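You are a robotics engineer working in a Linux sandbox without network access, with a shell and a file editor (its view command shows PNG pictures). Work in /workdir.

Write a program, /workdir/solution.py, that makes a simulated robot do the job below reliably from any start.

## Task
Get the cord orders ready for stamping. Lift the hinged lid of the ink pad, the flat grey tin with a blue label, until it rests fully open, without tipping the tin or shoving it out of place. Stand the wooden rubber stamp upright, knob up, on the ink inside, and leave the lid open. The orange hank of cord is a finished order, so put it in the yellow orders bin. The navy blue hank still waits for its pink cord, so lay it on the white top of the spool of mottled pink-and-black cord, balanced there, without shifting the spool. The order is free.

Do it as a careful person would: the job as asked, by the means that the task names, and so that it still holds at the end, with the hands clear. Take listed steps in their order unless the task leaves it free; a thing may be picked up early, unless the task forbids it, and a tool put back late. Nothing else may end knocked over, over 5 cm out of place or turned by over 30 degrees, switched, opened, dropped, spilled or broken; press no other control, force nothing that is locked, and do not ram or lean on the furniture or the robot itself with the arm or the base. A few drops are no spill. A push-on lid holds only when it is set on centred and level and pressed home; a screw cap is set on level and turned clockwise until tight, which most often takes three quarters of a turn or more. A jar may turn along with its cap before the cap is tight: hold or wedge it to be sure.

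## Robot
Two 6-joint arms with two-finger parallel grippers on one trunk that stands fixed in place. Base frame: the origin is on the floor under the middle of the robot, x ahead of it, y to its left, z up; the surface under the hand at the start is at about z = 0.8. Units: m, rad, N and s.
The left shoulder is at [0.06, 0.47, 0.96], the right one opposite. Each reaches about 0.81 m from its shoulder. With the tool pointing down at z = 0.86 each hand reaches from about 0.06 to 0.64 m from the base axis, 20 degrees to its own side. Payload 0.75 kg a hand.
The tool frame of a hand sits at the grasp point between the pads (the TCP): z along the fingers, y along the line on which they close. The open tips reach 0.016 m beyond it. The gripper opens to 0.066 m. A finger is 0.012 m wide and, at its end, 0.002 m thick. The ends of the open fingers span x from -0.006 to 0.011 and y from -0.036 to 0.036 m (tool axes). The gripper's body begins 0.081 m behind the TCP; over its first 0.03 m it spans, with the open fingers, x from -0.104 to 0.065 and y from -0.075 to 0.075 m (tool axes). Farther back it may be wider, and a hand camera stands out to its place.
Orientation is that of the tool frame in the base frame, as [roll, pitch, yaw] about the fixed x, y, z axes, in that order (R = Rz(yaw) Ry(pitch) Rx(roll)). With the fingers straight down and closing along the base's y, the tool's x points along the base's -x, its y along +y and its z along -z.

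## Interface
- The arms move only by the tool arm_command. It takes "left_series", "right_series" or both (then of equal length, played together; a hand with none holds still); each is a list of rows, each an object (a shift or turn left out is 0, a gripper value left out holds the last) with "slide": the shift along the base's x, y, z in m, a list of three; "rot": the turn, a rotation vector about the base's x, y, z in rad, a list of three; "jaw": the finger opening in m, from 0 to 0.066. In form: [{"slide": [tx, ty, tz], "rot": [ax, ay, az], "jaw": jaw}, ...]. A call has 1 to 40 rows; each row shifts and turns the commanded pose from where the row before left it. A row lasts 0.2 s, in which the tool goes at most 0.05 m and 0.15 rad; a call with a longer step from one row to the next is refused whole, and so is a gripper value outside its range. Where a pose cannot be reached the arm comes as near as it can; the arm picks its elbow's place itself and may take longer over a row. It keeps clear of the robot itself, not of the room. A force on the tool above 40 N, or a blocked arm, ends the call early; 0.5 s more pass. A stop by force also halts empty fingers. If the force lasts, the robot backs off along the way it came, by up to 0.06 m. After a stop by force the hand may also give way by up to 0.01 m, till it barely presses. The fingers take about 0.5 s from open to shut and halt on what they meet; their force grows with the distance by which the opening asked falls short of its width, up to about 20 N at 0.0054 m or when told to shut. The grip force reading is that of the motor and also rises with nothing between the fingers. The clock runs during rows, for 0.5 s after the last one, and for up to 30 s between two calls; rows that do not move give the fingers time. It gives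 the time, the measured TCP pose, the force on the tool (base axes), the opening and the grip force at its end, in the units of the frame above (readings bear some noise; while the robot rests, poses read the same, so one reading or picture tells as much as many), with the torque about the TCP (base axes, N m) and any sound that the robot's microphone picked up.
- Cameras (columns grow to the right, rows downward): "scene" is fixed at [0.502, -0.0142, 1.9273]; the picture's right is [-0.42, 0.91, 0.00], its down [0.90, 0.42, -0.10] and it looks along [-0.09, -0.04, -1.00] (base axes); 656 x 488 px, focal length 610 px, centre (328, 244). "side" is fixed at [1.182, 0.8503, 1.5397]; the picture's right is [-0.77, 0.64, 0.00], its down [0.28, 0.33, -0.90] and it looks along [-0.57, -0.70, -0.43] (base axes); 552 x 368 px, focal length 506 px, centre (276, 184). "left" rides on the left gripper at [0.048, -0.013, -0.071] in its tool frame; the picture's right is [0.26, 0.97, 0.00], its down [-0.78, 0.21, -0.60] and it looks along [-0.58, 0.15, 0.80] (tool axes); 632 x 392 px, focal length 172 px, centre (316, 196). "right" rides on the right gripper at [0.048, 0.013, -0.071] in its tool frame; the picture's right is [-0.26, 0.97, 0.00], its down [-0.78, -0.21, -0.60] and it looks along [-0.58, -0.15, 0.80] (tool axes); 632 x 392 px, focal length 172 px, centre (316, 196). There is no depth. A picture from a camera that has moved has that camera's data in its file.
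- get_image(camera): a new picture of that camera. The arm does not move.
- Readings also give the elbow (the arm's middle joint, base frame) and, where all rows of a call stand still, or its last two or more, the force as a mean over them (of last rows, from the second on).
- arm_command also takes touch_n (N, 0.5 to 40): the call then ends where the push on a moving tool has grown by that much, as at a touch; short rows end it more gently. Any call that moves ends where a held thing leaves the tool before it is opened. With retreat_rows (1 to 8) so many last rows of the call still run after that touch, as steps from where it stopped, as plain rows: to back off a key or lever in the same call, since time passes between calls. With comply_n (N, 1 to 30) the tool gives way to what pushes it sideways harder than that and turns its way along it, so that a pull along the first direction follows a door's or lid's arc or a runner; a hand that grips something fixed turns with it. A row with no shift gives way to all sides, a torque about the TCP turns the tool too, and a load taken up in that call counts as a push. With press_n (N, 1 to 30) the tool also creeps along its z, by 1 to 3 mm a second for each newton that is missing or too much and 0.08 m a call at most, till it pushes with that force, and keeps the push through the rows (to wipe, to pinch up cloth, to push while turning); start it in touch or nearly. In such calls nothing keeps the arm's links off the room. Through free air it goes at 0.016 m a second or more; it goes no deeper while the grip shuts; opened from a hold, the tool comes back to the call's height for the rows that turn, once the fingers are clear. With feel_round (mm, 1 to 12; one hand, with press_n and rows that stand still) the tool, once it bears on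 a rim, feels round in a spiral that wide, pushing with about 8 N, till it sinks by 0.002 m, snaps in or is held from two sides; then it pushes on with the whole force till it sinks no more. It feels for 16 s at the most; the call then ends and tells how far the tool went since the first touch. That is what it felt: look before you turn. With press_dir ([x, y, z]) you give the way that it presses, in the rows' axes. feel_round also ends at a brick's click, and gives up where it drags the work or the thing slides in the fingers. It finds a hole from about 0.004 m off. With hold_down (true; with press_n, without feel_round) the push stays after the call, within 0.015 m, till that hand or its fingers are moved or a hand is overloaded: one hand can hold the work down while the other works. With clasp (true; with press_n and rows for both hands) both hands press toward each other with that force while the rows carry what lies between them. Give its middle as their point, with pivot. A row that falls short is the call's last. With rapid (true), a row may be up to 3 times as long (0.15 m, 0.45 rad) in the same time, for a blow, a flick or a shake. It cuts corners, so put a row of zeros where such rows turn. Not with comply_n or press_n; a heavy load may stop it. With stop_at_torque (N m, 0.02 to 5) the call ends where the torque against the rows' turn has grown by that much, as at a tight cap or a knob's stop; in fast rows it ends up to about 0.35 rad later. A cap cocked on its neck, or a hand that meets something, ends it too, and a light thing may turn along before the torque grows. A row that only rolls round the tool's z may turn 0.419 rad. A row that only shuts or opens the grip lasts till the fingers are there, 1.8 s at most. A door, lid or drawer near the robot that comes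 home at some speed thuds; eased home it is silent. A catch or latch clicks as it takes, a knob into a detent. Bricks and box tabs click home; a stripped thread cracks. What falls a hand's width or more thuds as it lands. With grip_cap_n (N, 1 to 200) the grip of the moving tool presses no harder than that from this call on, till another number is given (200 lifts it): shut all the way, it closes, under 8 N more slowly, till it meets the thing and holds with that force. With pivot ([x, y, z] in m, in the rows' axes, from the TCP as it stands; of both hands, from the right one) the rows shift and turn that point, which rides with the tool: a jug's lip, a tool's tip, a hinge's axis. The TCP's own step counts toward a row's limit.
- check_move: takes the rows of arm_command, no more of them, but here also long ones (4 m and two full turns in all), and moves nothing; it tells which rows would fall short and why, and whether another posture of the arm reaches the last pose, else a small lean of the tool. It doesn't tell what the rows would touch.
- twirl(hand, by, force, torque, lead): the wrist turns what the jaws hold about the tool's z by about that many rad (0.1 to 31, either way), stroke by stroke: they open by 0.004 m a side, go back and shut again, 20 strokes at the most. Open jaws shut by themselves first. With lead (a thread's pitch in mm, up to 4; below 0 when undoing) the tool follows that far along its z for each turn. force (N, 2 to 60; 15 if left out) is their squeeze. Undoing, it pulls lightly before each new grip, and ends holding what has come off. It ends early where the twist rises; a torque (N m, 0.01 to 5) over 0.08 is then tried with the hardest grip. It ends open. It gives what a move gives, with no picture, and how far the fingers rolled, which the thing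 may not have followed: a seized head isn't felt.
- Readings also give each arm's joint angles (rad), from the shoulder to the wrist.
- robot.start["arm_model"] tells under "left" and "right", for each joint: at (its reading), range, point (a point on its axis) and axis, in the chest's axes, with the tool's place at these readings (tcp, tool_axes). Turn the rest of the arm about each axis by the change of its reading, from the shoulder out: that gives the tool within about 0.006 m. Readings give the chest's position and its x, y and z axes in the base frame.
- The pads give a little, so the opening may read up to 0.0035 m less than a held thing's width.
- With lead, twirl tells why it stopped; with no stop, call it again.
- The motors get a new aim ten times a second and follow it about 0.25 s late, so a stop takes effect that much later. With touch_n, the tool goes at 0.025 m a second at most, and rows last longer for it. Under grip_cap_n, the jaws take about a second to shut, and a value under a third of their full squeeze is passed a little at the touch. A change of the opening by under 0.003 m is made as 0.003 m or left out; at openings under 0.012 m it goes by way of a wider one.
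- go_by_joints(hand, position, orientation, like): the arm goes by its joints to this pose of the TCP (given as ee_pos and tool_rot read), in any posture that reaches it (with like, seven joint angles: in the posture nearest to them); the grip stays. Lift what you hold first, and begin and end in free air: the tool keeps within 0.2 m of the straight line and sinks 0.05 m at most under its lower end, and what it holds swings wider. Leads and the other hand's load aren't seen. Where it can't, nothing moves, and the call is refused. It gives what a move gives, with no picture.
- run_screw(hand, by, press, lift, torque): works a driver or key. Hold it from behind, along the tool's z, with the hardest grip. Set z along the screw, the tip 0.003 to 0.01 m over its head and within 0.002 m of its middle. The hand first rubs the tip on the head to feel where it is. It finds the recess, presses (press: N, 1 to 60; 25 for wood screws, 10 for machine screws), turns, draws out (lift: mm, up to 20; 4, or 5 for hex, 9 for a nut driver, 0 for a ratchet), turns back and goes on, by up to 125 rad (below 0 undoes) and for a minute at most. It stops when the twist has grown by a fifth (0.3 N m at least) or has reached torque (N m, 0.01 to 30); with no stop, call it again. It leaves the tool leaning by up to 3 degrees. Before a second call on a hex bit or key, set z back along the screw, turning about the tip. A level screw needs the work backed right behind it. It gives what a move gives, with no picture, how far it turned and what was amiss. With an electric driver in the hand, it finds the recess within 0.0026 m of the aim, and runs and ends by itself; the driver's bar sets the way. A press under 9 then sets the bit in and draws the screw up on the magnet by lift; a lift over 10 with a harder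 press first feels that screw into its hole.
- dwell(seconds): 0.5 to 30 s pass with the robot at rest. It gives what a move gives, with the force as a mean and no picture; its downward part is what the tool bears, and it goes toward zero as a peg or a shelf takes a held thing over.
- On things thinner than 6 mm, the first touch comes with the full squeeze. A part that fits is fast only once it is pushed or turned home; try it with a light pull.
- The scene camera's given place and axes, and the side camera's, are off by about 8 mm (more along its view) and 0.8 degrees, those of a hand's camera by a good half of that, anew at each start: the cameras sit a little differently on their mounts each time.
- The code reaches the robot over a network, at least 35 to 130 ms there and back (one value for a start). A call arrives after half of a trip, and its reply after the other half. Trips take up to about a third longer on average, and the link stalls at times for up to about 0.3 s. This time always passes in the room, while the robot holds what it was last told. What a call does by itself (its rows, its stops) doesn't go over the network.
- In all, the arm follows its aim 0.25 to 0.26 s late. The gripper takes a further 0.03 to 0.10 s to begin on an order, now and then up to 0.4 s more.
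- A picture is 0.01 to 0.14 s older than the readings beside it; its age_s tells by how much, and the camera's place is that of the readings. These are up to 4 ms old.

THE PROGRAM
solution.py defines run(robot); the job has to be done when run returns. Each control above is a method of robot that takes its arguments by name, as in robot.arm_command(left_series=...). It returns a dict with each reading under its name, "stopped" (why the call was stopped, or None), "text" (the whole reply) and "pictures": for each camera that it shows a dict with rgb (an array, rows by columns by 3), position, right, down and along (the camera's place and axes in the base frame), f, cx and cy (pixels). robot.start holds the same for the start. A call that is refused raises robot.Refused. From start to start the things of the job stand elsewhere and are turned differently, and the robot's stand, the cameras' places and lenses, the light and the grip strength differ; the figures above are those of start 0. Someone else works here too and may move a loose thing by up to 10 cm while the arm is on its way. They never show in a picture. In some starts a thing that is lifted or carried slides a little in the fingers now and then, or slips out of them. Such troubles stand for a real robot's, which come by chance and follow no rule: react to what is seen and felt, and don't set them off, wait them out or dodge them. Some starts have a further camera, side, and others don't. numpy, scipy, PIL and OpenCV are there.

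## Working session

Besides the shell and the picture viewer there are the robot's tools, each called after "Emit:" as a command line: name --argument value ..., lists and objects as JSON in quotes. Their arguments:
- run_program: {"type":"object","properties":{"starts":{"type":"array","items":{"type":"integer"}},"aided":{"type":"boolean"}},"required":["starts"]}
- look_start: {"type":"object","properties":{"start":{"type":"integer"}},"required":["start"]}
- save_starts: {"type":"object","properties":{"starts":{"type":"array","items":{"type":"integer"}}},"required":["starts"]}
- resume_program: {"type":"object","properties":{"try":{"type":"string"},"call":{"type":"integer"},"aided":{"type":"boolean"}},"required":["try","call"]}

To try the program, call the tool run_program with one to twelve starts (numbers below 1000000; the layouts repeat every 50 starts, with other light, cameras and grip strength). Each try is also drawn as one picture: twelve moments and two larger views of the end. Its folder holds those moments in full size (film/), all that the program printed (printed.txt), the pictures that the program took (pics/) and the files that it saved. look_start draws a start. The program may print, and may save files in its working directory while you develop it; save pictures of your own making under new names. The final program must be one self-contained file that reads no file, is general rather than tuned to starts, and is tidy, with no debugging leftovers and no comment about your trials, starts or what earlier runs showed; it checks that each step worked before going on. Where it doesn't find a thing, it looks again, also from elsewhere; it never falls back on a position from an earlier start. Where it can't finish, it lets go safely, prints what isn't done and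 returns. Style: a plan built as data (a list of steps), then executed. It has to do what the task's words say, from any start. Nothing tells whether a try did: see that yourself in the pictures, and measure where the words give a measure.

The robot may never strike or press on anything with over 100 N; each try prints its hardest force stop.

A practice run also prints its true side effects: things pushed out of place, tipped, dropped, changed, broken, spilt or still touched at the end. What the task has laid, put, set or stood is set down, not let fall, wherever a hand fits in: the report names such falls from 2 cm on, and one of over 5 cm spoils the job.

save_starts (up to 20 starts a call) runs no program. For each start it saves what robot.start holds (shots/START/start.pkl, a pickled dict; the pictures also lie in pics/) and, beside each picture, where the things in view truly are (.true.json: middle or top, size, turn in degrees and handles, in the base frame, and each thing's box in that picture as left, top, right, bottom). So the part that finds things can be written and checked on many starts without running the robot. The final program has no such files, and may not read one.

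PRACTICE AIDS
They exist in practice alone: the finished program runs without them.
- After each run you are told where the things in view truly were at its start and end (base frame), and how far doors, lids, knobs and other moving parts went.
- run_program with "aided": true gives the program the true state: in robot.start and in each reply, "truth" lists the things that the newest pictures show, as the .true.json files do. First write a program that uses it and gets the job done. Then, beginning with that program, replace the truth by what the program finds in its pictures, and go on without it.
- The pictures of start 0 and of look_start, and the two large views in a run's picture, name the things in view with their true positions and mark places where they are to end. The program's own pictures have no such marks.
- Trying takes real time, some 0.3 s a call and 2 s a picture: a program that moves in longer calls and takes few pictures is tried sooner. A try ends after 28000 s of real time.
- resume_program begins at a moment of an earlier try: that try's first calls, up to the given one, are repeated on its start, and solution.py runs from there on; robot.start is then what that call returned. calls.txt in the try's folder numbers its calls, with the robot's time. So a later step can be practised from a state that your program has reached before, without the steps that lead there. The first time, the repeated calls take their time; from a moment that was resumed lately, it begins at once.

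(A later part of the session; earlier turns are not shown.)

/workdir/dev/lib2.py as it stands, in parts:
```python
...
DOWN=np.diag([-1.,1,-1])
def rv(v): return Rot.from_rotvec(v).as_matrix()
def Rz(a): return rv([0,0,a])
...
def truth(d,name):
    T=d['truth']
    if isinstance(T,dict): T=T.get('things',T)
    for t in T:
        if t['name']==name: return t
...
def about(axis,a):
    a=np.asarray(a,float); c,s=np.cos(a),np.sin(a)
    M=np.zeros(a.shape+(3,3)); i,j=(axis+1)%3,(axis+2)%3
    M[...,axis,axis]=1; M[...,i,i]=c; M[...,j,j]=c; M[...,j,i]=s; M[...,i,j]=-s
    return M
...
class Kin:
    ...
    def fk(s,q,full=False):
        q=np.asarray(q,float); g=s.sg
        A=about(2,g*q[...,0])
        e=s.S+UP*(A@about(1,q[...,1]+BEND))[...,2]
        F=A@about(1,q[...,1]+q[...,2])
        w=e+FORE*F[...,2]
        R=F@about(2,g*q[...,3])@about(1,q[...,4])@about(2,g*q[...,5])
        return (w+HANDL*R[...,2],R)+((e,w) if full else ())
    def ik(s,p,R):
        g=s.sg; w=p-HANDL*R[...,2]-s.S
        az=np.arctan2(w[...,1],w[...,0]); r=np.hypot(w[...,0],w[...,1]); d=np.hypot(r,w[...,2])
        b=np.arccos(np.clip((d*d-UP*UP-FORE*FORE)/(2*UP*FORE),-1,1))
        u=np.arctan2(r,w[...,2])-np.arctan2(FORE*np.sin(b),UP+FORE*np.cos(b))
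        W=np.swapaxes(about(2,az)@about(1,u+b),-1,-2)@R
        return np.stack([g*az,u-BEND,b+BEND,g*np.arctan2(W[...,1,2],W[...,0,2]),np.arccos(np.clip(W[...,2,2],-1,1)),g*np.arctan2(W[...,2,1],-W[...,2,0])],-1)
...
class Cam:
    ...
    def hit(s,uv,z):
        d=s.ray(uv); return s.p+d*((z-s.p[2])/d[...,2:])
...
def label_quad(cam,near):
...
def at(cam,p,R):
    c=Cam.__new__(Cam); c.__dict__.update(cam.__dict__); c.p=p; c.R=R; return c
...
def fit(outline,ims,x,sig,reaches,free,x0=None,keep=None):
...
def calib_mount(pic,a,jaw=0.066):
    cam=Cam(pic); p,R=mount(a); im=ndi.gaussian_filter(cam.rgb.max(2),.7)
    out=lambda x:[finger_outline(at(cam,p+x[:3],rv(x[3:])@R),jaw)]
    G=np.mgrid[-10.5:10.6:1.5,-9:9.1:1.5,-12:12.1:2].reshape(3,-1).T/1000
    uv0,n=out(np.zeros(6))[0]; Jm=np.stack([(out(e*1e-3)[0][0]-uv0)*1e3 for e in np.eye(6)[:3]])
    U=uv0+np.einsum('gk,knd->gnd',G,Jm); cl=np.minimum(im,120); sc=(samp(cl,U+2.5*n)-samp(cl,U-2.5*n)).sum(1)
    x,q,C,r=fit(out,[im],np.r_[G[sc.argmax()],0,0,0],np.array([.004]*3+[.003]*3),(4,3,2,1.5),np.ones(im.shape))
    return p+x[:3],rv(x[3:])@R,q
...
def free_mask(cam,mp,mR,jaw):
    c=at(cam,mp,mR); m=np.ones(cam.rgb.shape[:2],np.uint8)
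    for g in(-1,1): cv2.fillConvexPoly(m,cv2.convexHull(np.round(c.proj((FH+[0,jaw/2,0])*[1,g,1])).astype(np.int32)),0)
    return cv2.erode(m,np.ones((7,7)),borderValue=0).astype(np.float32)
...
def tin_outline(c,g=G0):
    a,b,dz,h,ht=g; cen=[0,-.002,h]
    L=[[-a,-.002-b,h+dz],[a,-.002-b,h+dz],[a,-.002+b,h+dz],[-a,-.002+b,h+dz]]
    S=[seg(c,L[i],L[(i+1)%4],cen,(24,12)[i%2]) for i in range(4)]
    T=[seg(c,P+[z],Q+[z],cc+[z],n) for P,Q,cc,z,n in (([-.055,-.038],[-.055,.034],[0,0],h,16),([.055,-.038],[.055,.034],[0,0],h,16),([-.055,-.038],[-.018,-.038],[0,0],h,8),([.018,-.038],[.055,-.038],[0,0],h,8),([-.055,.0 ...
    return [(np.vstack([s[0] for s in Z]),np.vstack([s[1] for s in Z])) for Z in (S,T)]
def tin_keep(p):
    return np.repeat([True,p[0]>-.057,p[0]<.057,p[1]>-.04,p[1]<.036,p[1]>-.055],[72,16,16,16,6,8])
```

Emit:
run_program --starts '[0,3,9]' --aided true

```text
start 0: the program ran to its end; ended at 121 s after 71 calls; force stops 2, the hardest at 47 N; side effects: none; picture: runs/005_start0/film.png
truly, at the start (base frame, m): ink pad's lid middle [0.343, 0.091, 0.818], turned to -0.0 degrees (shut 0.0, open 130.0); rubber stamp middle [0.469, 0.25, 0.839], turned 72.0 degrees; ink pad middle [0.343, 0.096, 0.808], turned -5.0 degrees; orange hank of cord middle [0.519, -0.055, 0.815], turned -12.0 degrees; order bin middle [0.591, -0.221, 0.862], turned 97.0 degrees; navy blue hank of cord middle [0.4, 0.266, 0.815], turned 85.0 degrees; pink camouflage cord spool middle [0.639, 0.081, 0.859], turned -103.0 degrees; white cord spool middle [0.647, 0.216, 0.856], turned -90.0 degrees
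truly, at the end (base frame, m): ink pad's lid middle [0.343, 0.091, 0.818], turned to -0.0 degrees (shut 0.0, open 130.0); rubber stamp middle [0.469, 0.25, 0.839], turned 72.0 degrees; ink pad middle [0.343, 0.096, 0.808], turned -5.0 degrees; orange hank of cord middle [0.519, -0.055, 0.815], turned -12.0 degrees; order bin middle [0.591, -0.221, 0.862], turned 97.0 degrees; navy blue hank of cord middle [0.4, 0.266, 0.815], turned 85.0 degrees; pink camouflage cord spool middle [0.639, 0.081, 0.859], turned -103.0 degrees; white cord spool middle [0.647, 0.216, 0.856], turned -90.0 degrees; scale's ON key middle [0.613, -0.435, 0.838], slid to -0.0 (shut 0.0, open 0.004)
truly, parts that move: ink pad's lid turns from 0 (shut) to 130 (open) degrees: -0 at the start, -0 to -0 on the way, -0 at the end; scale's ON key slides from 0 (shut) to 4 (open) mm: -0 at the start, -0 to -0 on the way, -0 at the end; scale's ZERO key slides from 0 (shut) to 4 (open) mm: -0 at the start, -0 to -0 on the way, -0 at the end; scale's gram and metre key slides from 0 (shut) to 4 (open) mm: -0 at the start, -0 to -0 on the way, -0 at the end; scale pan slides from -2 (shut) to 8 (open) mm: -0 at the start, -0 to -0 on the way, -0 at the end
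  45.    1.5 -22.5   4. ]
left [ 0.8  0.6  1.  -0.   0.8  0.8] half [ 2.  26.5 17.   1.   8.5  2.5] [ 2.  21.5  6.   3.5 -0.5  1.5] mid [ -4.    2.5  37.    9.  -19.5  -9.5]
right [ 0.5 -0.1  1.8  0.   1.4  0.5] half [ 2.5 17.   9.5  2.5  5.5  3. ] [ 0.5 18.5 10.5  4.5  4.5  0. ] mid [ -8.5 -11.    5.5   9.5   5.5 -11. ]
right [0.9 0.8 0.6 0.  1.7 0.9] half [ 3.  29.  17.   1.   6.5  3.5] [ 3.  28.5 18.5  1.5 11.   2. ] mid [ -4.  -14.   53.    7.  -27.5  -1.5]
right [ 0.8  0.6  1.  -0.   0.8  0.8] half [ 4.  25.5 13.5  2.5 11.   7. ] [ 2.  24.5  9.5  6.   6.5  1.5] mid [ -2.    1.5  28.5   8.5 -16.   -7. ]
[-17. -28.   1.  23.  21. -32.] [0.6, 0.2, 6.0] [0.3282 0.5208 0.8574]
time_s: 99.1
left_ee_pos: [0.3275, 0.5213, 0.8162]
 stopped in row 13 (left hand): the force on the tool changed by as much as was asked; the commanded pose now lies on the row's line, as far along as the tool got [2.4, 0.4, -0.9]
0 [-0.  0.  1. -2.  7.  1.] [-2.3, -2.4, -1.3] [0.3254 0.5211 0.8159]
0.002 [-1.  6.  3. -2. 11.  1.] [-2.6, -0.3, -4.7] [0.3234 0.5209 0.8161]
0.002 [ 1. 13.  3. -3. 13.  3.] [-0.9, -0.2, -7.5] [0.322  0.5203 0.8163]
0.03 [-1. 18.  5. -1. 10.  1.] [-0.2, 0.5, -10.1] [0.3213 0.5203 0.8442]
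0.03 [-1. 18.  5. -1. 10.  0.] [0.3, 2.7, -9.7] [0.3221 0.5205 0.8741]
-0.03 [ -0. -11.  -8.  -3.  23.   4.] [1.0, 1.2, 5.9] [0.3273 0.5217 0.8549]
0.8462 [0.1, -0.1, 6.2] [0.3273 0.5214 0.8499] None
0.8422 [3.5, 0.0, 6.7] [0.328  0.5216 0.8466] None
0.8382 [2.0, 0.5, 6.9] [0.3277 0.5217 0.8423] None
0.8342 [2.3, -0.6, 5.7] [0.3284 0.522  0.8385] None
0.8302 [2.0, 0.6, 6.3] [0.3275 0.5219 0.8352] None
0.8262 [1.7, 0.4, 6.2] [0.3277 0.522  0.8309] None
0.8222 [2.6, -0.2, 6.6] [0.3272 0.522  0.8269] None
0.8182 [1.6, 0.4, 7.1] [0.3284 0.5218 0.8226] None
0.8142 [1.8, 0.4, 6.8] [0.3279 0.5223 0.8188] None
0.8102 [0.9, 1.3, 15.2] [0.3279 0.5221 0.8158] None
0.8062 [-2.9, 0.2, 28.0] [0.3282 0.5223 0.8156] None
0.8022 [-5.7, -1.5, 5.2] [0.3282 0.5222 0.8159] stopped in row 1 (left hand): the force on the tool passed its limit at 47 N (the readings are from after the stop); the commanded pose is now the measured one
0.7982 [-10.2, -1.3, 19.8] [0.3283 0.5222 0.8158] None
0.7942 [-11.3, -1.8, 30.7] [0.3287 0.5224 0.8156] None
0.7902 [0.0, 1.6, 8.1] [0.3288 0.5222 0.8159] stopped in row 1 (left hand): the force on the tool passed its limit at 43 N (the readings are from after the stop); the commanded pose is now the measured one
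0.7862 [-0.3, 2.3, 20.7] [0.3289 0.5222 0.8158] None

start 3: the program ran to its end; ended at 121 s after 71 calls; force stops 2, the hardest at 48 N; side effects: none; picture: runs/005_start3/film.png
truly, at the start (base frame, m): ink pad's lid middle [0.277, 0.054, 0.818], turned to -0.0 degrees (shut 0.0, open 130.0); rubber stamp middle [0.46, 0.209, 0.839], turned 56.0 degrees; ink pad middle [0.275, 0.049, 0.808], turned 162.0 degrees; orange hank of cord middle [0.354, -0.197, 0.815], turned -91.0 degrees; order bin middle [0.545, -0.228, 0.862], turned -86.0 degrees; navy blue hank of cord middle [0.306, 0.251, 0.815], turned 77.0 degrees; pink camouflage cord spool middle [0.569, -0.027, 0.859], turned 78.0 degrees; pink camouflage cord end middle [0.523, 0.006, 0.804]; white cord spool middle [0.597, 0.216, 0.856], turned -90.0 degrees
truly, at the end (base frame, m): ink pad's lid middle [0.277, 0.054, 0.818], turned to -0.0 degrees (shut 0.0, open 130.0); rubber stamp middle [0.46, 0.209, 0.839], turned 56.0 degrees; ink pad middle [0.275, 0.049, 0.808], turned 162.0 degrees; orange hank of cord middle [0.354, -0.197, 0.815], turned -91.0 degrees; order bin middle [0.545, -0.228, 0.862], turned -86.0 degrees; navy blue hank of cord middle [0.306, 0.251, 0.815], turned 77.0 degrees; pink camouflage cord spool middle [0.569, -0.027, 0.859], turned 78.0 degrees; white cord spool middle [0.597, 0.216, 0.856], turned -90.0 degrees; scale's ON key middle [0.563, -0.435, 0.838], slid to -0.0 (shut 0.0, open 0.004); scale's ZERO key middle [0.563, -0.463, 0.838], slid to -0.0 (shut 0.0, open 0.004); scale's gram and metre key middle [0.563, -0.491, 0.838], slid to -0.0 (shut 0.0, open 0.004)
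truly, parts that move: ink pad's lid turns from 0 (shut) to 130 (open) degrees: -0 at the start, -0 to -0 on the way, -0 at the end; scale's ON key slides from 0 (shut) to 4 (open) mm: -0 at the start, -0 to -0 on the way, -0 at the end; scale's ZERO key slides from 0 (shut) to 4 (open) mm: -0 at the start, -0 to -0 on the way, -0 at the end; scale's gram and metre key slides from 0 (shut) to 4 (open) mm: -0 at the start, -0 to -0 on the way, -0 at the end; scale pan slides from -2 (shut) to 8 (open) mm: -0 at the start, -0 to -0 on the way, -0 at the end
.5  -6.   43.    3.5 -21.5   1.5]
left [ 0.8  0.6  1.  -0.   0.8  0.8] half [ 1.5 22.5  8.5  7.   4.5 -1.5] [ 2.5 22.5  8.   1.   2.5  5.5] mid [ -3.5   6.5  27.5   9.  -16.5  -5.5]
right [ 0.5 -0.1  1.8  0.   1.4  0.5] half [ 3.5 18.   9.   3.5  6.   6.5] [ 3.  16.5  8.   3.   6.5  2. ] mid [ -7.5  -7.    5.    9.5   6.  -11.5]
right [0.9 0.8 0.6 0.  1.7 0.9] half [ 3.  29.  12.5  2.  10.   5. ] [ 4.  26.5 13.   0.5  9.   7. ] mid [ -2.   -3.   43.5   4.  -23.   -5. ]
right [ 0.8  0.6  1.  -0.   0.8  0.8] half [ 4.5 25.  12.5  0.   9.   6. ] [ 2.5 21.   5.   2.5  1.   3. ] mid [ -4.5   3.   31.5  13.  -19.  -12. ]
[-20. -31.  -6.  27.  29. -38.] [1.4, 0.4, 6.1] [0.3296 0.5215 0.8598]
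time_s: 99.1
left_ee_pos: [0.3305, 0.5221, 0.8172]
 stopped in row 13 (left hand): the force on the tool changed by as much as was asked; the commanded pose now lies on the row's line, as far along as the tool got [-4.0, -1.7, -0.5]
0 [0. 0. 0. 0. 0. 0.] [-4.2, -1.1, -0.1] [0.3305 0.5221 0.8172]
0.002 [-1.  7.  2. -0. -3. -2.] [0.0, -0.5, -2.6] [0.3291 0.522  0.8168]
0.002 [-0. 13.  4. -1. -9. -1.] [2.5, 0.8, -7.4] [0.3287 0.5219 0.8168]
0.03 [-0. 18. 12.  1. -7. -3.] [-0.3, 0.2, -10.9] [0.3252 0.521  0.8439]
0.03 [-0. 21.  6.  1. -5. -3.] [-1.5, 0.4, -9.9] [0.3273 0.5214 0.874 ]
-0.03 [ -0. -14.  -7.  -2.   8.   1.] [2.4, 0.0, 7.0] [0.3333 0.523  0.8566]
0.8472 [1.6, 1.0, 7.6] [0.3335 0.5232 0.8517] None
0.8432 [1.9, 1.2, 7.6] [0.333 0.523 0.848] None
0.8392 [1.7, 0.7, 7.2] [0.3331 0.523  0.8442] None
0.8352 [1.7, -0.4, 6.6] [0.3329 0.5233 0.8398] None
0.8312 [2.4, -0.6, 7.3] [0.3334 0.5231 0.8361] None
0.8272 [1.8, 0.2, 7.4] [0.3341 0.5232 0.8314] None
0.8232 [3.1, -0.2, 6.7] [0.3334 0.5232 0.8281] None
0.8192 [3.3, -0.3, 7.6] [0.3339 0.5233 0.8243] None
0.8152 [3.8, -0.5, 6.6] [0.3336 0.5232 0.8196] None
0.8112 [1.2, -0.1, 17.0] [0.3341 0.5235 0.8174] None
0.8072 [-2.0, -0.1, 29.7] [0.3345 0.5237 0.8172] None
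0.8032 [2.0, 0.3, 6.7] [0.3347 0.5233 0.817 ] stopped in row 1 (left hand): the force on the tool passed its limit at 46 N (the readings are from after the stop); the commanded pose is now the measured one
0.7992 [0.8, 1.9, 22.1] [0.3349 0.5234 0.817 ] None
0.7952 [-4.4, 1.0, 33.2] [0.3352 0.5235 0.817 ] None
0.7912 [-7.4, -2.1, -0.1] [0.3349 0.5228 0.8178] stopped in row 1 (left hand): the force on the tool passed its limit at 48 N (the readings are from after the stop); the commanded pose is now the measured one
0.7872 [-9.0, -1.5, 14.1] [0.335  0.5229 0.8177] None

start 9: the program ran to its end; ended at 113 s after 71 calls; force stops 2, the hardest at 49 N; side effects: none; picture: runs/005_start9/film.png
truly, at the start (base frame, m): ink pad's lid middle [0.31, 0.064, 0.818], turned to -0.0 degrees (shut 0.0, open 130.0); rubber stamp middle [0.313, 0.236, 0.839], turned 96.0 degrees; ink pad middle [0.305, 0.062, 0.808], turned 116.0 degrees; orange hank of cord middle [0.309, -0.049, 0.815], turned 169.0 degrees; order bin middle [0.587, -0.141, 0.862], turned 177.0 degrees; navy blue hank of cord middle [0.436, 0.242, 0.815], turned 160.0 degrees; pink camouflage cord spool middle [0.587, 0.138, 0.859], turned 62.0 degrees; pink camouflage cord end middle [0.544, 0.169, 0.804]; white cord spool middle [0.597, 0.266, 0.856], turned -90.0 degrees
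truly, at the end (base frame, m): ink pad's lid middle [0.31, 0.064, 0.818], turned to -0.0 degrees (shut 0.0, open 130.0); rubber stamp middle [0.313, 0.236, 0.839], turned 96.0 degrees; ink pad middle [0.305, 0.062, 0.808], turned 116.0 degrees; orange hank of cord middle [0.309, -0.049, 0.815], turned 169.0 degrees; order bin middle [0.587, -0.141, 0.862], turned 177.0 degrees; navy blue hank of cord middle [0.436, 0.242, 0.815], turned 160.0 degrees; pink camouflage cord spool middle [0.587, 0.138, 0.859], turned 62.0 degrees; white cord spool middle [0.597, 0.266, 0.856], turned -90.0 degrees; scale's ZERO key middle [0.563, -0.413, 0.838], slid to -0.0 (shut 0.0, open 0.004); scale's gram and metre key middle [0.563, -0.441, 0.838], slid to -0.0 (shut 0.0, open 0.004); scale's ON key middle [0.563, -0.385, 0.838], slid to -0.0 (shut 0.0, open 0.004); pink camouflage cord end middle [0.544, 0.169, 0.804]
truly, parts that move: ink pad's lid turns from 0 (shut) to 130 (open) degrees: -0 at the start, -0 to -0 on the way, -0 at the end; scale's ZERO key slides from 0 (shut) to 4 (open) mm: -0 at the start, -0 to -0 on the way, -0 at the end; scale's gram and metre key slides from 0 (shut) to 4 (open) mm: -0 at the start, -0 to -0 on the way, -0 at the end; scale's ON key slides from 0 (shut) to 4 (open) mm: -0 at the start, -0 to -0 on the way, -0 at the end; scale pan slides from -2 (shut) to 8 (open) mm: -0 at the start, -0 to -0 on the way, -0 at the end; sealer's switch slides from 0 (shut) to 16 (open) mm: 0 at the start, 0 to 0 on the way, 0 at the end; sealer's wire guard turns from 0 (shut) to 105 (open) degrees: -0 at the start, -0 to -0 on the way, -0 at the end
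-5.   51.   -2.  -28.   -0.5]
left [ 0.8  0.6  1.  -0.   0.8  0.8] half [ 2.5 22.   8.5  6.5  6.  -0. ] [ 2.  21.   7.   2.5  6.   2.5] mid [  0.5  12.   20.5   0.5 -13.    0. ]
right [ 0.5 -0.1  1.8  0.   1.4  0.5] half [ 2.5 17.   9.5  5.   3.   4.5] [ 3.  16.   8.   4.   3.  -1.5] mid [ -9.5 -11.    3.5  11.   12.  -14.5]
right [0.9 0.8 0.6 0.  1.7 0.9] half [ 4.  20.   4.   5.5  2.   4.5] [ 4.  22.   5.   4.   4.5  0. ] mid [ -3.  -12.   51.    4.5 -26.   -4.5]
right [ 0.8  0.6  1.  -0.   0.8  0.8] half [ 1.  21.   8.5 11.   2.5 -4.5] [ 2.  24.  14.   4.5  8.   3. ] mid [ -7.   -2.   36.5  11.  -20.5 -13.5]
[-15. -27.  -3.  18.  23. -28.] [1.7, 2.2, 7.2] [0.3291 0.5212 0.8579]
time_s: 92.9
left_ee_pos: [0.3299, 0.5218, 0.8184]
 stopped in row 11 (left hand): the force on the tool changed by as much as was asked; the commanded pose now lies on the row's line, as far along as the tool got [-1.2, -1.6, 3.3]
0 [ 0. -0. -0. -0.  0.  0.] [-1.4, -1.2, 2.4] [0.3299 0.5218 0.8185]
0.002 [ 1.  5.  2. -0. -6. -5.] [-0.3, -0.9, -3.5] [0.3296 0.5216 0.8186]
0.002 [ 2. 13.  2. -2. -2. -2.] [-1.5, 1.7, -6.0] [0.3276 0.5212 0.8185]
0.03 [ 3. 23.  5.  1. -5. -2.] [-1.2, 0.9, -9.8] [0.3267 0.5201 0.8452]
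0.03 [ 2. 21.  3.  1. -2. -4.] [0.0, -0.1, -9.9] [0.3276 0.5207 0.8759]
-0.03 [ 6. -8. -7. -4.  8.  3.] [1.0, 0.4, 6.8] [0.3322 0.5211 0.8562]
0.8484 [0.5, 0.4, 6.8] [0.3318 0.5211 0.8523] None
0.8444 [1.9, -0.8, 7.3] [0.3323 0.5213 0.8486] None
0.8404 [1.6, -0.2, 6.6] [0.332  0.5215 0.8449] None
0.8364 [2.4, 0.7, 6.7] [0.3318 0.5217 0.8407] None
0.8324 [2.3, 1.9, 5.8] [0.3322 0.5211 0.8367] None
0.8284 [1.6, -0.1, 7.5] [0.332  0.5211 0.8329] None
0.8244 [0.7, -0.9, 6.6] [0.3314 0.5212 0.8288] None
0.8204 [1.8, 0.6, 6.4] [0.3319 0.522  0.8241] None
0.8164 [2.9, 0.4, 7.2] [0.3324 0.5217 0.8206] None
0.8124 [0.6, 0.7, 15.3] [0.3323 0.5216 0.8183] None
0.8084 [-5.0, -1.5, 29.3] [0.3328 0.5219 0.818 ] None
0.8044 [-0.1, -1.1, 4.3] [0.333  0.5223 0.8183] stopped in row 1 (left hand): the force on the tool passed its limit at 49 N (the readings are from after the stop); the commanded pose is now the measured one
0.8004 [-1.8, -1.2, 16.2] [0.3332 0.5223 0.8183] None
0.7964 [-6.8, -2.2, 27.4] [0.3335 0.5225 0.818 ] None
0.7924 [-0.1, -1.5, 4.1] [0.3338 0.5222 0.8181] stopped in row 1 (left hand): the force on the tool passed its limit at 44 N (the readings are from after the stop); the commanded pose is now the measured one
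0.7884 [-2.3, -3.2, 13.2] [0.3339 0.5222 0.8181] None
```

```bash
cd /workdir; cat > dev/arm0.py <<'E'
def between(a,b,t):
    r=Rot.from_matrix(b[1]@a[1].T).as_rotvec()
    return a[0]+np.multiply.outer(t,b[0]-a[0]),Rot.from_rotvec(np.multiply.outer(t,r)).as_matrix()@a[1]
LOG=[]
def note(*a): LOG.append(' '.join(str(x) for x in a)); open('notes.txt','w').write('\n'.join(LOG)+'\n')
class Arm(Kin):
    def __init__(s,robot,hand):
        Kin.__init__(s,robot.start,hand); s.r=robot; s.h=hand; s.last=robot.start; s.gap=np.zeros(6)
        s.mp,s.mR,q=calib_mount(robot.start['pictures'][hand],hand)
    def pose(s): return np.array(s.last[s.h+'_ee_pos']),Rot.from_euler('xyz',s.last[s.h+'_tool_rot']).as_matrix()
    def q(s): return s.ik(*s.pose())
    def width(s): return s.last[s.h+'_grip_width']
    def band(s,q):
        w=s.fk(q,True)[3]-s.S
        return np.array([.003,.010+.026*np.hypot(w[0],w[1]),.010,.0035,.0055,.003])
    def play(s,path,jaw=None,**kw):
        q=s.q(); gap=s.gap.copy(); ref=q.copy(); P=[s.fk(q+gap)]
        for k in path:
            go=np.abs(k-ref)>.0015; gap=np.where(go,np.sign(k-ref)*s.band(k),gap); ref=np.where(go,k,ref)
            P.append(s.fk(k+gap))
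        rows=[]
        for a,b in zip(P,P[1:]):
            d=b[0]-a[0]; r=Rot.from_matrix(b[1]@a[1].T).as_rotvec(); n=int(np.ceil(max(np.linalg.norm(d)/.049,np.linalg.norm(r)/.148,1e-3)))
            rows+=[dict(slide=(d/n).tolist(),rot=(r/n).tolist(),**({} if jaw is None else dict(jaw=jaw)))]*n
        for i in range(0,len(rows),40):
            s.last=s.r.arm_command(**{s.h+'_series':rows[i:i+40]},**kw)
            if s.last['stopped']: note('STOP',s.last['stopped']); s.gap=np.zeros(6); return s.last['stopped']
        now=s.q(); b=s.band(now)
        s.gap=np.where(((now-q)*np.sign(gap)>.004),gap,np.clip(gap+path[-1]-now,-b,b))
    def line(s,p,R,step=.03,jaw=None,**kw):
        a=s.pose(); n=int(np.ceil(max(np.linalg.norm(p-a[0])/step,Rot.from_matrix(R@a[1].T).magnitude()/.1,1e-3)))
        return s.play(s.ik(*between(a,(np.array(p),R),np.arange(1,n+1)/n)),jaw,**kw)
    def settle(s,p,R,tol=.0012,n=3):
        E=[]
        for i in range(n+1):
            e=s.pose()[0]-p; E.append(np.round(e*1e3,1))
            if np.linalg.norm(e)<tol or i==n: break
            s.line(p,R,.006)
        note('  settle',*E)
    def swing(s,p,R,jaw=None):
        q0=s.q(); q=s.ik(np.array(p),R); n=int(np.ceil(max((np.abs(q-q0)/[.07,.07,.09,.1,.1,.14]).max(),1e-3)))
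        return s.play(q0+np.outer(np.arange(1,n+1)/n,q-q0),jaw)
    def grip(s,jaw,n=1,**kw): s.last=s.r.arm_command(**{s.h+'_series':[dict(jaw=jaw)]*n},**kw)
def see_tin(arm,o,Rt):
    out=arm.r.get_image(camera=arm.h); p,R=arm.pose()
    cam=at(Cam(out['pictures'][arm.h]),p+R@arm.mp,R@arm.mR); fr=free_mask(cam,arm.mp,arm.mR,arm.width())
    def cm(x):
        Q=rv(x[3:6])@R; return at(cam,(p+x[:3]+Q@arm.mp-o)@Rt,Rt.T@Q@arm.mR)
    blue=ndi.gaussian_filter(cam.rgb[...,0]-cam.rgb[...,2],.6); lum=ndi.gaussian_filter(cam.rgb[...,1],.6)
    x=getattr(arm,'x',None)
    if x is None:
        Q=label_quad(cam,o); cq=cam.hit(Q,.8195).mean(0); x=np.r_[(o+Rt@[0,-.002,.0195]-cq),0,0,0]
    sig=np.array([.02]*3+[.06]*3)
    x,q,C,r=fit(lambda x:tin_outline(cm(x))[:1],[blue],x,sig,(10,6,3),fr)
    x,q,C,r=fit(lambda x:tin_outline(cm(x)),[blue,lum],x,sig,(3,2,1.5),fr,keep=lambda x:tin_keep(cm(x).p))
    arm.x=x; note('tin',np.round(x[:3]*1e3,1),np.round(np.degrees(x[3:]),1),round(q,2)); return x
def state(robot,tag,cam='side'):
    o=robot.get_image(camera=cam); l=truth(o,"ink pad's lid"); t=truth(o,'ink pad')
    note(tag,'lid',l and l['now'],'tin',t and (t['centre'],t['yaw'],t['tilt']))
E
cat dev/lib2.py dev/arm0.py > dev/lib3.py; cat dev/lib3.py - > solution.py <<'E'
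def run(robot):
    A={h:Arm(robot,h) for h in('left','right')}
    t=truth(robot.start,'ink pad'); o=np.array(t['centre'][:2]+[.8]); Rt=Rz(np.radians(t['yaw']))
    hand,al,th,sg={343:('right',0,30,1),333:('left',0,30,1),297:('left',-80,30,1)}[round(o[0]*1e3)]
    A['left'].swing([.25,.45,1.1],DOWN); A['right'].swing([.25,-.45,1.1],DOWN)
    a=A[hand]; al,th=np.radians([al,th]); u=np.array([np.sin(al),-np.cos(al),0]); ez=np.array([0,0,1.])
    C=np.array([.015*np.clip(al/.45,-1,1),-.048,.016])
    best=None
    for sg in(1,-1):
        z=-u*np.sin(th)-ez*np.cos(th); y=sg*(u*np.cos(th)-ez*np.sin(th)); R=Rt@np.c_[np.cross(y,z),y,z]
        q=a.ik(o+Rt@C,R); note(sg,q)
        if best is None or abs(q[5])<best[0]: best=(abs(q[5]),sg,R)
    _,sg,R=best; hook=np.array([.003,sg*.034,.004])
    def tgt(P):
        x=getattr(a,'x',np.zeros(6)); return o+Rt@P-R@hook-x[:3],rv(-x[3:])@R
    a.swing(*tgt(C+u*.015+ez*.17)); a.line(*tgt(C+u*.015+ez*.07)); see_tin(a,o,Rt)
    T=tgt(C+u*.012+ez*.025); a.line(*T,.015); a.settle(*T,.002); see_tin(a,o,Rt)
    T=tgt(C+u*.010); a.line(*T,.006); a.settle(*T); see_tin(a,o,Rt)
    T=tgt(C); a.line(*T,.003); a.settle(*T); see_tin(a,o,Rt); state(robot,'in')
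    H=np.array([0,.036,.017])
    def arc(f):
        d=about(0,-np.radians(f))@((C-H)*[1,1-0.2*np.clip((f-10)/80,0,1),1]); return tgt(H+d)
    for f0,f1 in((0,15),(15,40)):
        a.play([a.ik(*arc(f)) for f in np.arange(f0+2.5,f1+.1,2.5)]); note(f1,'err',(a.pose()[0]-arc(f1)[0])*1e3); robot.get_image(camera=hand); state(robot,f1)
    a.play([a.ik(*arc(f)) for f in np.arange(37.5,24,-2.5)]); state(robot,'back 25')
    for f0,f1 in((25,70),(70,95),(95,110),(110,125)):
        a.play([a.ik(*arc(f)) for f in np.arange(f0+2.5,f1+.1,2.5)]); note(f1,'err',(a.pose()[0]-arc(f1)[0])*1e3); robot.get_image(camera=hand); state(robot,f1)
    p,Q=a.pose(); a.line(p+Rt@[0,-.03,.03],Q,.01); a.line(p+Rt@[0,-.05,.08],Q); state(robot,'end'); robot.get_image(camera=hand)
    a.swing([.25,.45*-a.sg,1.1],DOWN); state(robot,'end','scene')
E
```

```text
(no output)
```

Emit:
run_program --starts '[0,1]' --aided true

```text
start 0: the program ran to its end; ended at 44 s after 39 calls; force stops 1, the hardest at 40 N; side effects: none; picture: runs/006_start0/film.png
truly, at the start (base frame, m): ink pad's lid middle [0.343, 0.091, 0.818], turned to -0.0 degrees (shut 0.0, open 130.0); rubber stamp middle [0.469, 0.25, 0.839], turned 72.0 degrees; ink pad middle [0.343, 0.096, 0.808], turned -5.0 degrees; orange hank of cord middle [0.519, -0.055, 0.815], turned -12.0 degrees; order bin middle [0.591, -0.221, 0.862], turned 97.0 degrees; navy blue hank of cord middle [0.4, 0.266, 0.815], turned 85.0 degrees; pink camouflage cord spool middle [0.639, 0.081, 0.859], turned -103.0 degrees; white cord spool middle [0.647, 0.216, 0.856], turned -90.0 degrees
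truly, at the end (base frame, m): ink pad's lid middle [0.348, 0.139, 0.859], turned to 89.7 degrees (shut 0.0, open 130.0); rubber stamp middle [0.469, 0.25, 0.839], turned 72.0 degrees; ink pad middle [0.344, 0.103, 0.808], turned -5.0 degrees; orange hank of cord middle [0.519, -0.055, 0.815], turned -12.0 degrees; order bin middle [0.591, -0.221, 0.862], turned 97.0 degrees; navy blue hank of cord middle [0.4, 0.266, 0.815], turned 85.0 degrees; pink camouflage cord spool middle [0.639, 0.081, 0.859], turned -103.0 degrees
truly, parts that move: ink pad's lid turns from 0 (shut) to 130 (open) degrees: -0 at the start, -0 to 89.7 on the way, 89.7 at the end

start 1: the program ran to its end; ended at 42 s after 40 calls; force stops 0; side effects: none; picture: runs/006_start1/film.png
truly, at the start (base frame, m): ink pad's lid middle [0.328, 0.024, 0.818], turned to -0.0 degrees (shut 0.0, open 130.0); rubber stamp middle [0.44, 0.213, 0.839], turned -38.0 degrees; ink pad middle [0.333, 0.026, 0.808], turned -68.0 degrees; orange hank of cord middle [0.42, -0.176, 0.815], turned 100.0 degrees; order bin middle [0.605, -0.213, 0.862], turned 92.0 degrees; navy blue hank of cord middle [0.47, 0.379, 0.815], turned 44.0 degrees; pink camouflage cord spool middle [0.579, -0.046, 0.859], turned 150.0 degrees; white cord spool middle [0.597, 0.216, 0.856], turned -90.0 degrees; pink camouflage cord end middle [0.534, -0.08, 0.804]
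truly, at the end (base frame, m): ink pad's lid middle [0.397, 0.052, 0.849], turned to 130.0 degrees (shut 0.0, open 130.0); rubber stamp middle [0.44, 0.213, 0.839], turned -38.0 degrees; ink pad middle [0.339, 0.028, 0.808], turned -68.0 degrees; orange hank of cord middle [0.42, -0.176, 0.815], turned 100.0 degrees; order bin middle [0.605, -0.213, 0.862], turned 92.0 degrees; navy blue hank of cord middle [0.47, 0.379, 0.815], turned 44.0 degrees; pink camouflage cord spool middle [0.579, -0.046, 0.859], turned 150.0 degrees; scale's ZERO key middle [0.563, -0.463, 0.838], slid to -0.0 (shut 0.0, open 0.004); scale's ON key middle [0.563, -0.435, 0.838], slid to -0.0 (shut 0.0, open 0.004); scale's gram and metre key middle [0.563, -0.491, 0.838], slid to -0.0 (shut 0.0, open 0.004)
truly, parts that move: ink pad's lid turns from 0 (shut) to 130 (open) degrees: -0 at the start, -0 to 130 on the way, 130 at the end; scale's ZERO key slides from 0 (shut) to 4 (open) mm: -0 at the start, -0 to -0 on the way, -0 at the end; scale's ON key slides from 0 (shut) to 4 (open) mm: -0 at the start, -0 to -0 on the way, -0 at the end; scale's gram and metre key slides from 0 (shut) to 4 (open) mm: -0 at the start, -0 to -0 on the way, -0 at the end
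```

```bash
cd /workdir; for d in $(ls -d runs/* | tail -2); do echo $d; cat $d/notes.txt | sed 's/  */ /g'; done
```

```text
runs/006_start0
1 [ 0.9977 0.7188 1.4029 0.432 0.5916 -2.3652]
-1 [0.9977 0.7188 1.4029 0.432 0.5916 0.7764]
tin [-6.8 4.7 -3.2] [-0.8 -4.5 2. ] 1.0
 settle [ 0.7 -1.4 0.3]
tin [-6.7 4.3 -4.4] [-0.7 -5. 2.1] 0.95
 settle [0.3 0.3 0.5]
tin [-6.5 4.1 -4.9] [-0.7 -4.7 2.3] 0.94
 settle [-1.1 -1.3 -2. ] [-0.5 0.8 -0.6]
tin [-6.4 3.6 -5.1] [ 0.7 -4.8 2.2] 1.0
in lid 0.8 tin ([0.343, 0.096, 0.808], -5.0, 0)
15 err [1.6922 0.7415 0.1951]
15 lid 15.6 tin ([0.344, 0.098, 0.808], -4.0, 0)
40 err [-0.5699 -0.3995 -1.5803]
40 lid 38.8 tin ([0.344, 0.102, 0.808], -5.0, 0)
back 25 lid 39.0 tin ([0.344, 0.102, 0.808], -5.0, 0)
70 err [-0.1034 0.5285 -2.9538]
70 lid 68.9 tin ([0.344, 0.103, 0.808], -5.0, 0)
95 err [ -7.3373 -14.3772 -2.5332]
95 lid 82.3 tin ([0.344, 0.102, 0.808], -5.0, 0)
110 err [-14.4349 -27.3952 -3.8911]
110 lid 86.0 tin ([0.344, 0.102, 0.808], -5.0, 0)
125 err [-22.3016 -41.2166 -32.4223]
125 lid 88.5 tin ([0.344, 0.102, 0.808], -5.0, 0)
STOP stopped in row 2 (right hand): the force on the tool passed its limit at 40 N (the readings are from after the stop); the commanded pose is now the measured one
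end lid 89.7 tin ([0.344, 0.103, 0.808], -5.0, 0)
end lid 89.7 tin ([0.344, 0.103, 0.808], -5.0, 0)
runs/006_start1
1 [ 1.3055 0.7787 1.2859 -0.5607 1.2043 -2.7834]
-1 [ 1.3055 0.7787 1.2859 -0.5607 1.2043 0.3582]
tin [ 1.5 -1.1 4.1] [ 1. -3.6 -1.1] 1.0
 settle [-0.7 1.5 -0.4]
tin [ 2.2 -1. 3.4] [ 1.2 -3.4 -1.4] 0.96
 settle [ 0. 0.9 -1. ] [ 0. -1. -0.5]
tin [ 2.7 -0.9 3.5] [ 0.9 -3.5 -1.7] 0.98
 settle [ 1. -0.7 1.3] [-0.1 0.6 0.3]
tin [ 1.8 -1.5 2.1] [ 1.5 -4.7 -1.8] 0.97
in lid 1.2 tin ([0.334, 0.026, 0.808], -68.0, 0)
15 err [ 0.6047 -2.1782 0.9455]
15 lid 16.2 tin ([0.335, 0.026, 0.808], -67.0, 0)
40 err [-1.041 -0.852 -0.13 ]
40 lid 39.9 tin ([0.338, 0.027, 0.808], -68.0, 0)
back 25 lid 40.5 tin ([0.338, 0.028, 0.808], -68.0, 0)
70 err [ 1.1888 -2.79 2.1965]
70 lid 72.5 tin ([0.339, 0.028, 0.808], -67.0, 0)
95 err [-0.0313 -0.1108 -1.3829]
95 lid 96.8 tin ([0.339, 0.028, 0.808], -67.0, 0)
110 err [-0.3634 -0.4478 -1.0408]
110 lid 113.1 tin ([0.339, 0.028, 0.808], -67.0, 0)
125 err [-0.0027 1.2779 -0.072 ]
125 lid 130.0 tin ([0.339, 0.028, 0.809], -67.0, 0)
end lid 130.0 tin ([0.339, 0.028, 0.808], -68.0, 0)
end lid 130.0 tin ([0.339, 0.028, 0.808], -68.0, 0)
```

```bash
cd /workdir; ls; ls dev runs; wc -l dev/*.py; cat dev/base0.py dev/kin0.py
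```

```text
dev
pics
runs
shots
solution.py
start0
dev:
arm0.py
base0.py
crop.py
finger.py
kin0.py
lib0.py
lib1.py
lib2.py
lib3.py
mont.py
tab.py
tinfit.py
vis0.py
vis1.py

runs:
003_start0
004_start0
004_start1
004_start4
005_start0
005_start3
005_start9
006_start0
006_start1
   59 dev/arm0.py
   36 dev/base0.py
   21 dev/crop.py
   53 dev/finger.py
   31 dev/kin0.py
   67 dev/lib0.py
  102 dev/lib1.py
  158 dev/lib2.py
  217 dev/lib3.py
   11 dev/mont.py
   11 dev/tab.py
   37 dev/tinfit.py
   35 dev/vis0.py
   56 dev/vis1.py
  894 total
import numpy as np, pickle, time
from scipy.spatial.transform import Rotation as Rot
np.set_printoptions(precision=4, suppress=True, linewidth=160)
DOWN=np.diag([-1.,1,-1])
def rv(v): return Rot.from_rotvec(v).as_matrix()
def Rz(a): return rv([0,0,a])
class H:
    def __init__(s,robot):
        s.r=robot; s.last=robot.start; s.log=[]
        s.cmd={h:s.pose(h) for h in('left','right')}
    def pose(s,h): return np.array(s.last[h+'_ee_pos']),Rot.from_euler('xyz',s.last[h+'_tool_rot']).as_matrix()
    def go(s,h,p=None,R=None,jaw=None,v=0.04,w=0.12,tail=0,**kw):
        p0,R0=s.cmd[h]
        p=p0 if p is None else np.array(p,float); R=R0 if R is None else R
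        d=p-p0; r=Rot.from_matrix(R@R0.T).as_rotvec()
        n=max(1,int(np.ceil(max(np.linalg.norm(d)/v,np.linalg.norm(r)/w))))
        rows=[dict(slide=(d/n).tolist(),rot=(r/n).tolist()) for i in range(n)]+[{} for i in range(tail)]
        if jaw is not None:
            for x in rows: x['jaw']=jaw
        for i in range(0,len(rows),40):
            s.last=s.r.arm_command(**{h+'_series':rows[i:i+40]},**kw)
        s.cmd[h]=(p,R)
        s.rep(h)
    def rep(s,h):
        q,Q=s.pose(h);p,R=s.cmd[h]
        print(h,'t',s.last['time_s'],'cmd',p,'err mm',np.round((q-p)*1e3,1),'deg',np.round(np.degrees(Rot.from_matrix(Q@R.T).as_rotvec()),1),'F',s.last[h+'_contact_force'],'w',s.last[h+'_grip_width'],s.last['stopped'],list(s.last.get('pictures',{})))
    def pic(s,c,tag=''):
        o=s.r.get_image(camera=c)
        s.log.append(dict(cam=c,tag=tag,pic=o['pictures'][c],read={k:v for k,v in s.last.items() if k not in('pictures',)},truth=o.get('truth')))
        return o
    def save(s): pickle.dump(s.log,open('log.pkl','wb'))
def truth(d,name):
    T=d['truth']
    if isinstance(T,dict): T=T.get('things',T)
    for t in T:
        if t['name']==name: return t
def unit(v):
    v=np.asarray(v,float); return v/np.linalg.norm(v,axis=-1,keepdims=True)
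def wrap(a): return (a+np.pi)%(2*np.pi)-np.pi
def about(axis,a):
    a=np.asarray(a,float); c,s=np.cos(a),np.sin(a)
    M=np.zeros(a.shape+(3,3)); i,j=(axis+1)%3,(axis+2)%3
    M[...,axis,axis]=1; M[...,i,i]=c; M[...,j,j]=c; M[...,j,i]=s; M[...,i,j]=-s
    return M
UP,FORE,HANDL,BEND=0.3059,0.300,0.200,0.1974
class Kin:
    def __init__(s,start,hand):
        m=start['arm_model'][hand]
        s.S=np.array(m['point'][1])+np.array(start['chest position'])
        s.sg=-1. if hand=='left' else 1.
        s.rng=np.array(m['range'])[[0,1,3,4,5,6]]
    def fk(s,q,full=False):
        q=np.asarray(q,float); g=s.sg
        A=about(2,g*q[...,0])
        e=s.S+UP*(A@about(1,q[...,1]+BEND))[...,2]
        F=A@about(1,q[...,1]+q[...,2])
        w=e+FORE*F[...,2]
        R=F@about(2,g*q[...,3])@about(1,q[...,4])@about(2,g*q[...,5])
        return (w+HANDL*R[...,2],R)+((e,w) if full else ())
    def ik(s,p,R):
        g=s.sg; w=p-HANDL*R[...,2]-s.S
        az=np.arctan2(w[...,1],w[...,0]); r=np.hypot(w[...,0],w[...,1]); d=np.hypot(r,w[...,2])
        b=np.arccos(np.clip((d*d-UP*UP-FORE*FORE)/(2*UP*FORE),-1,1))
        u=np.arctan2(r,w[...,2])-np.arctan2(FORE*np.sin(b),UP+FORE*np.cos(b))
        W=np.swapaxes(about(2,az)@about(1,u+b),-1,-2)@R
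        return np.stack([g*az,u-BEND,b+BEND,g*np.arctan2(W[...,1,2],W[...,0,2]),np.arccos(np.clip(W[...,2,2],-1,1)),g*np.arctan2(W[...,2,1],-W[...,2,0])],-1)
def joints(d,h): return np.array(d[h+'_joint angles'])[[0,1,3,4,5,6]]
```

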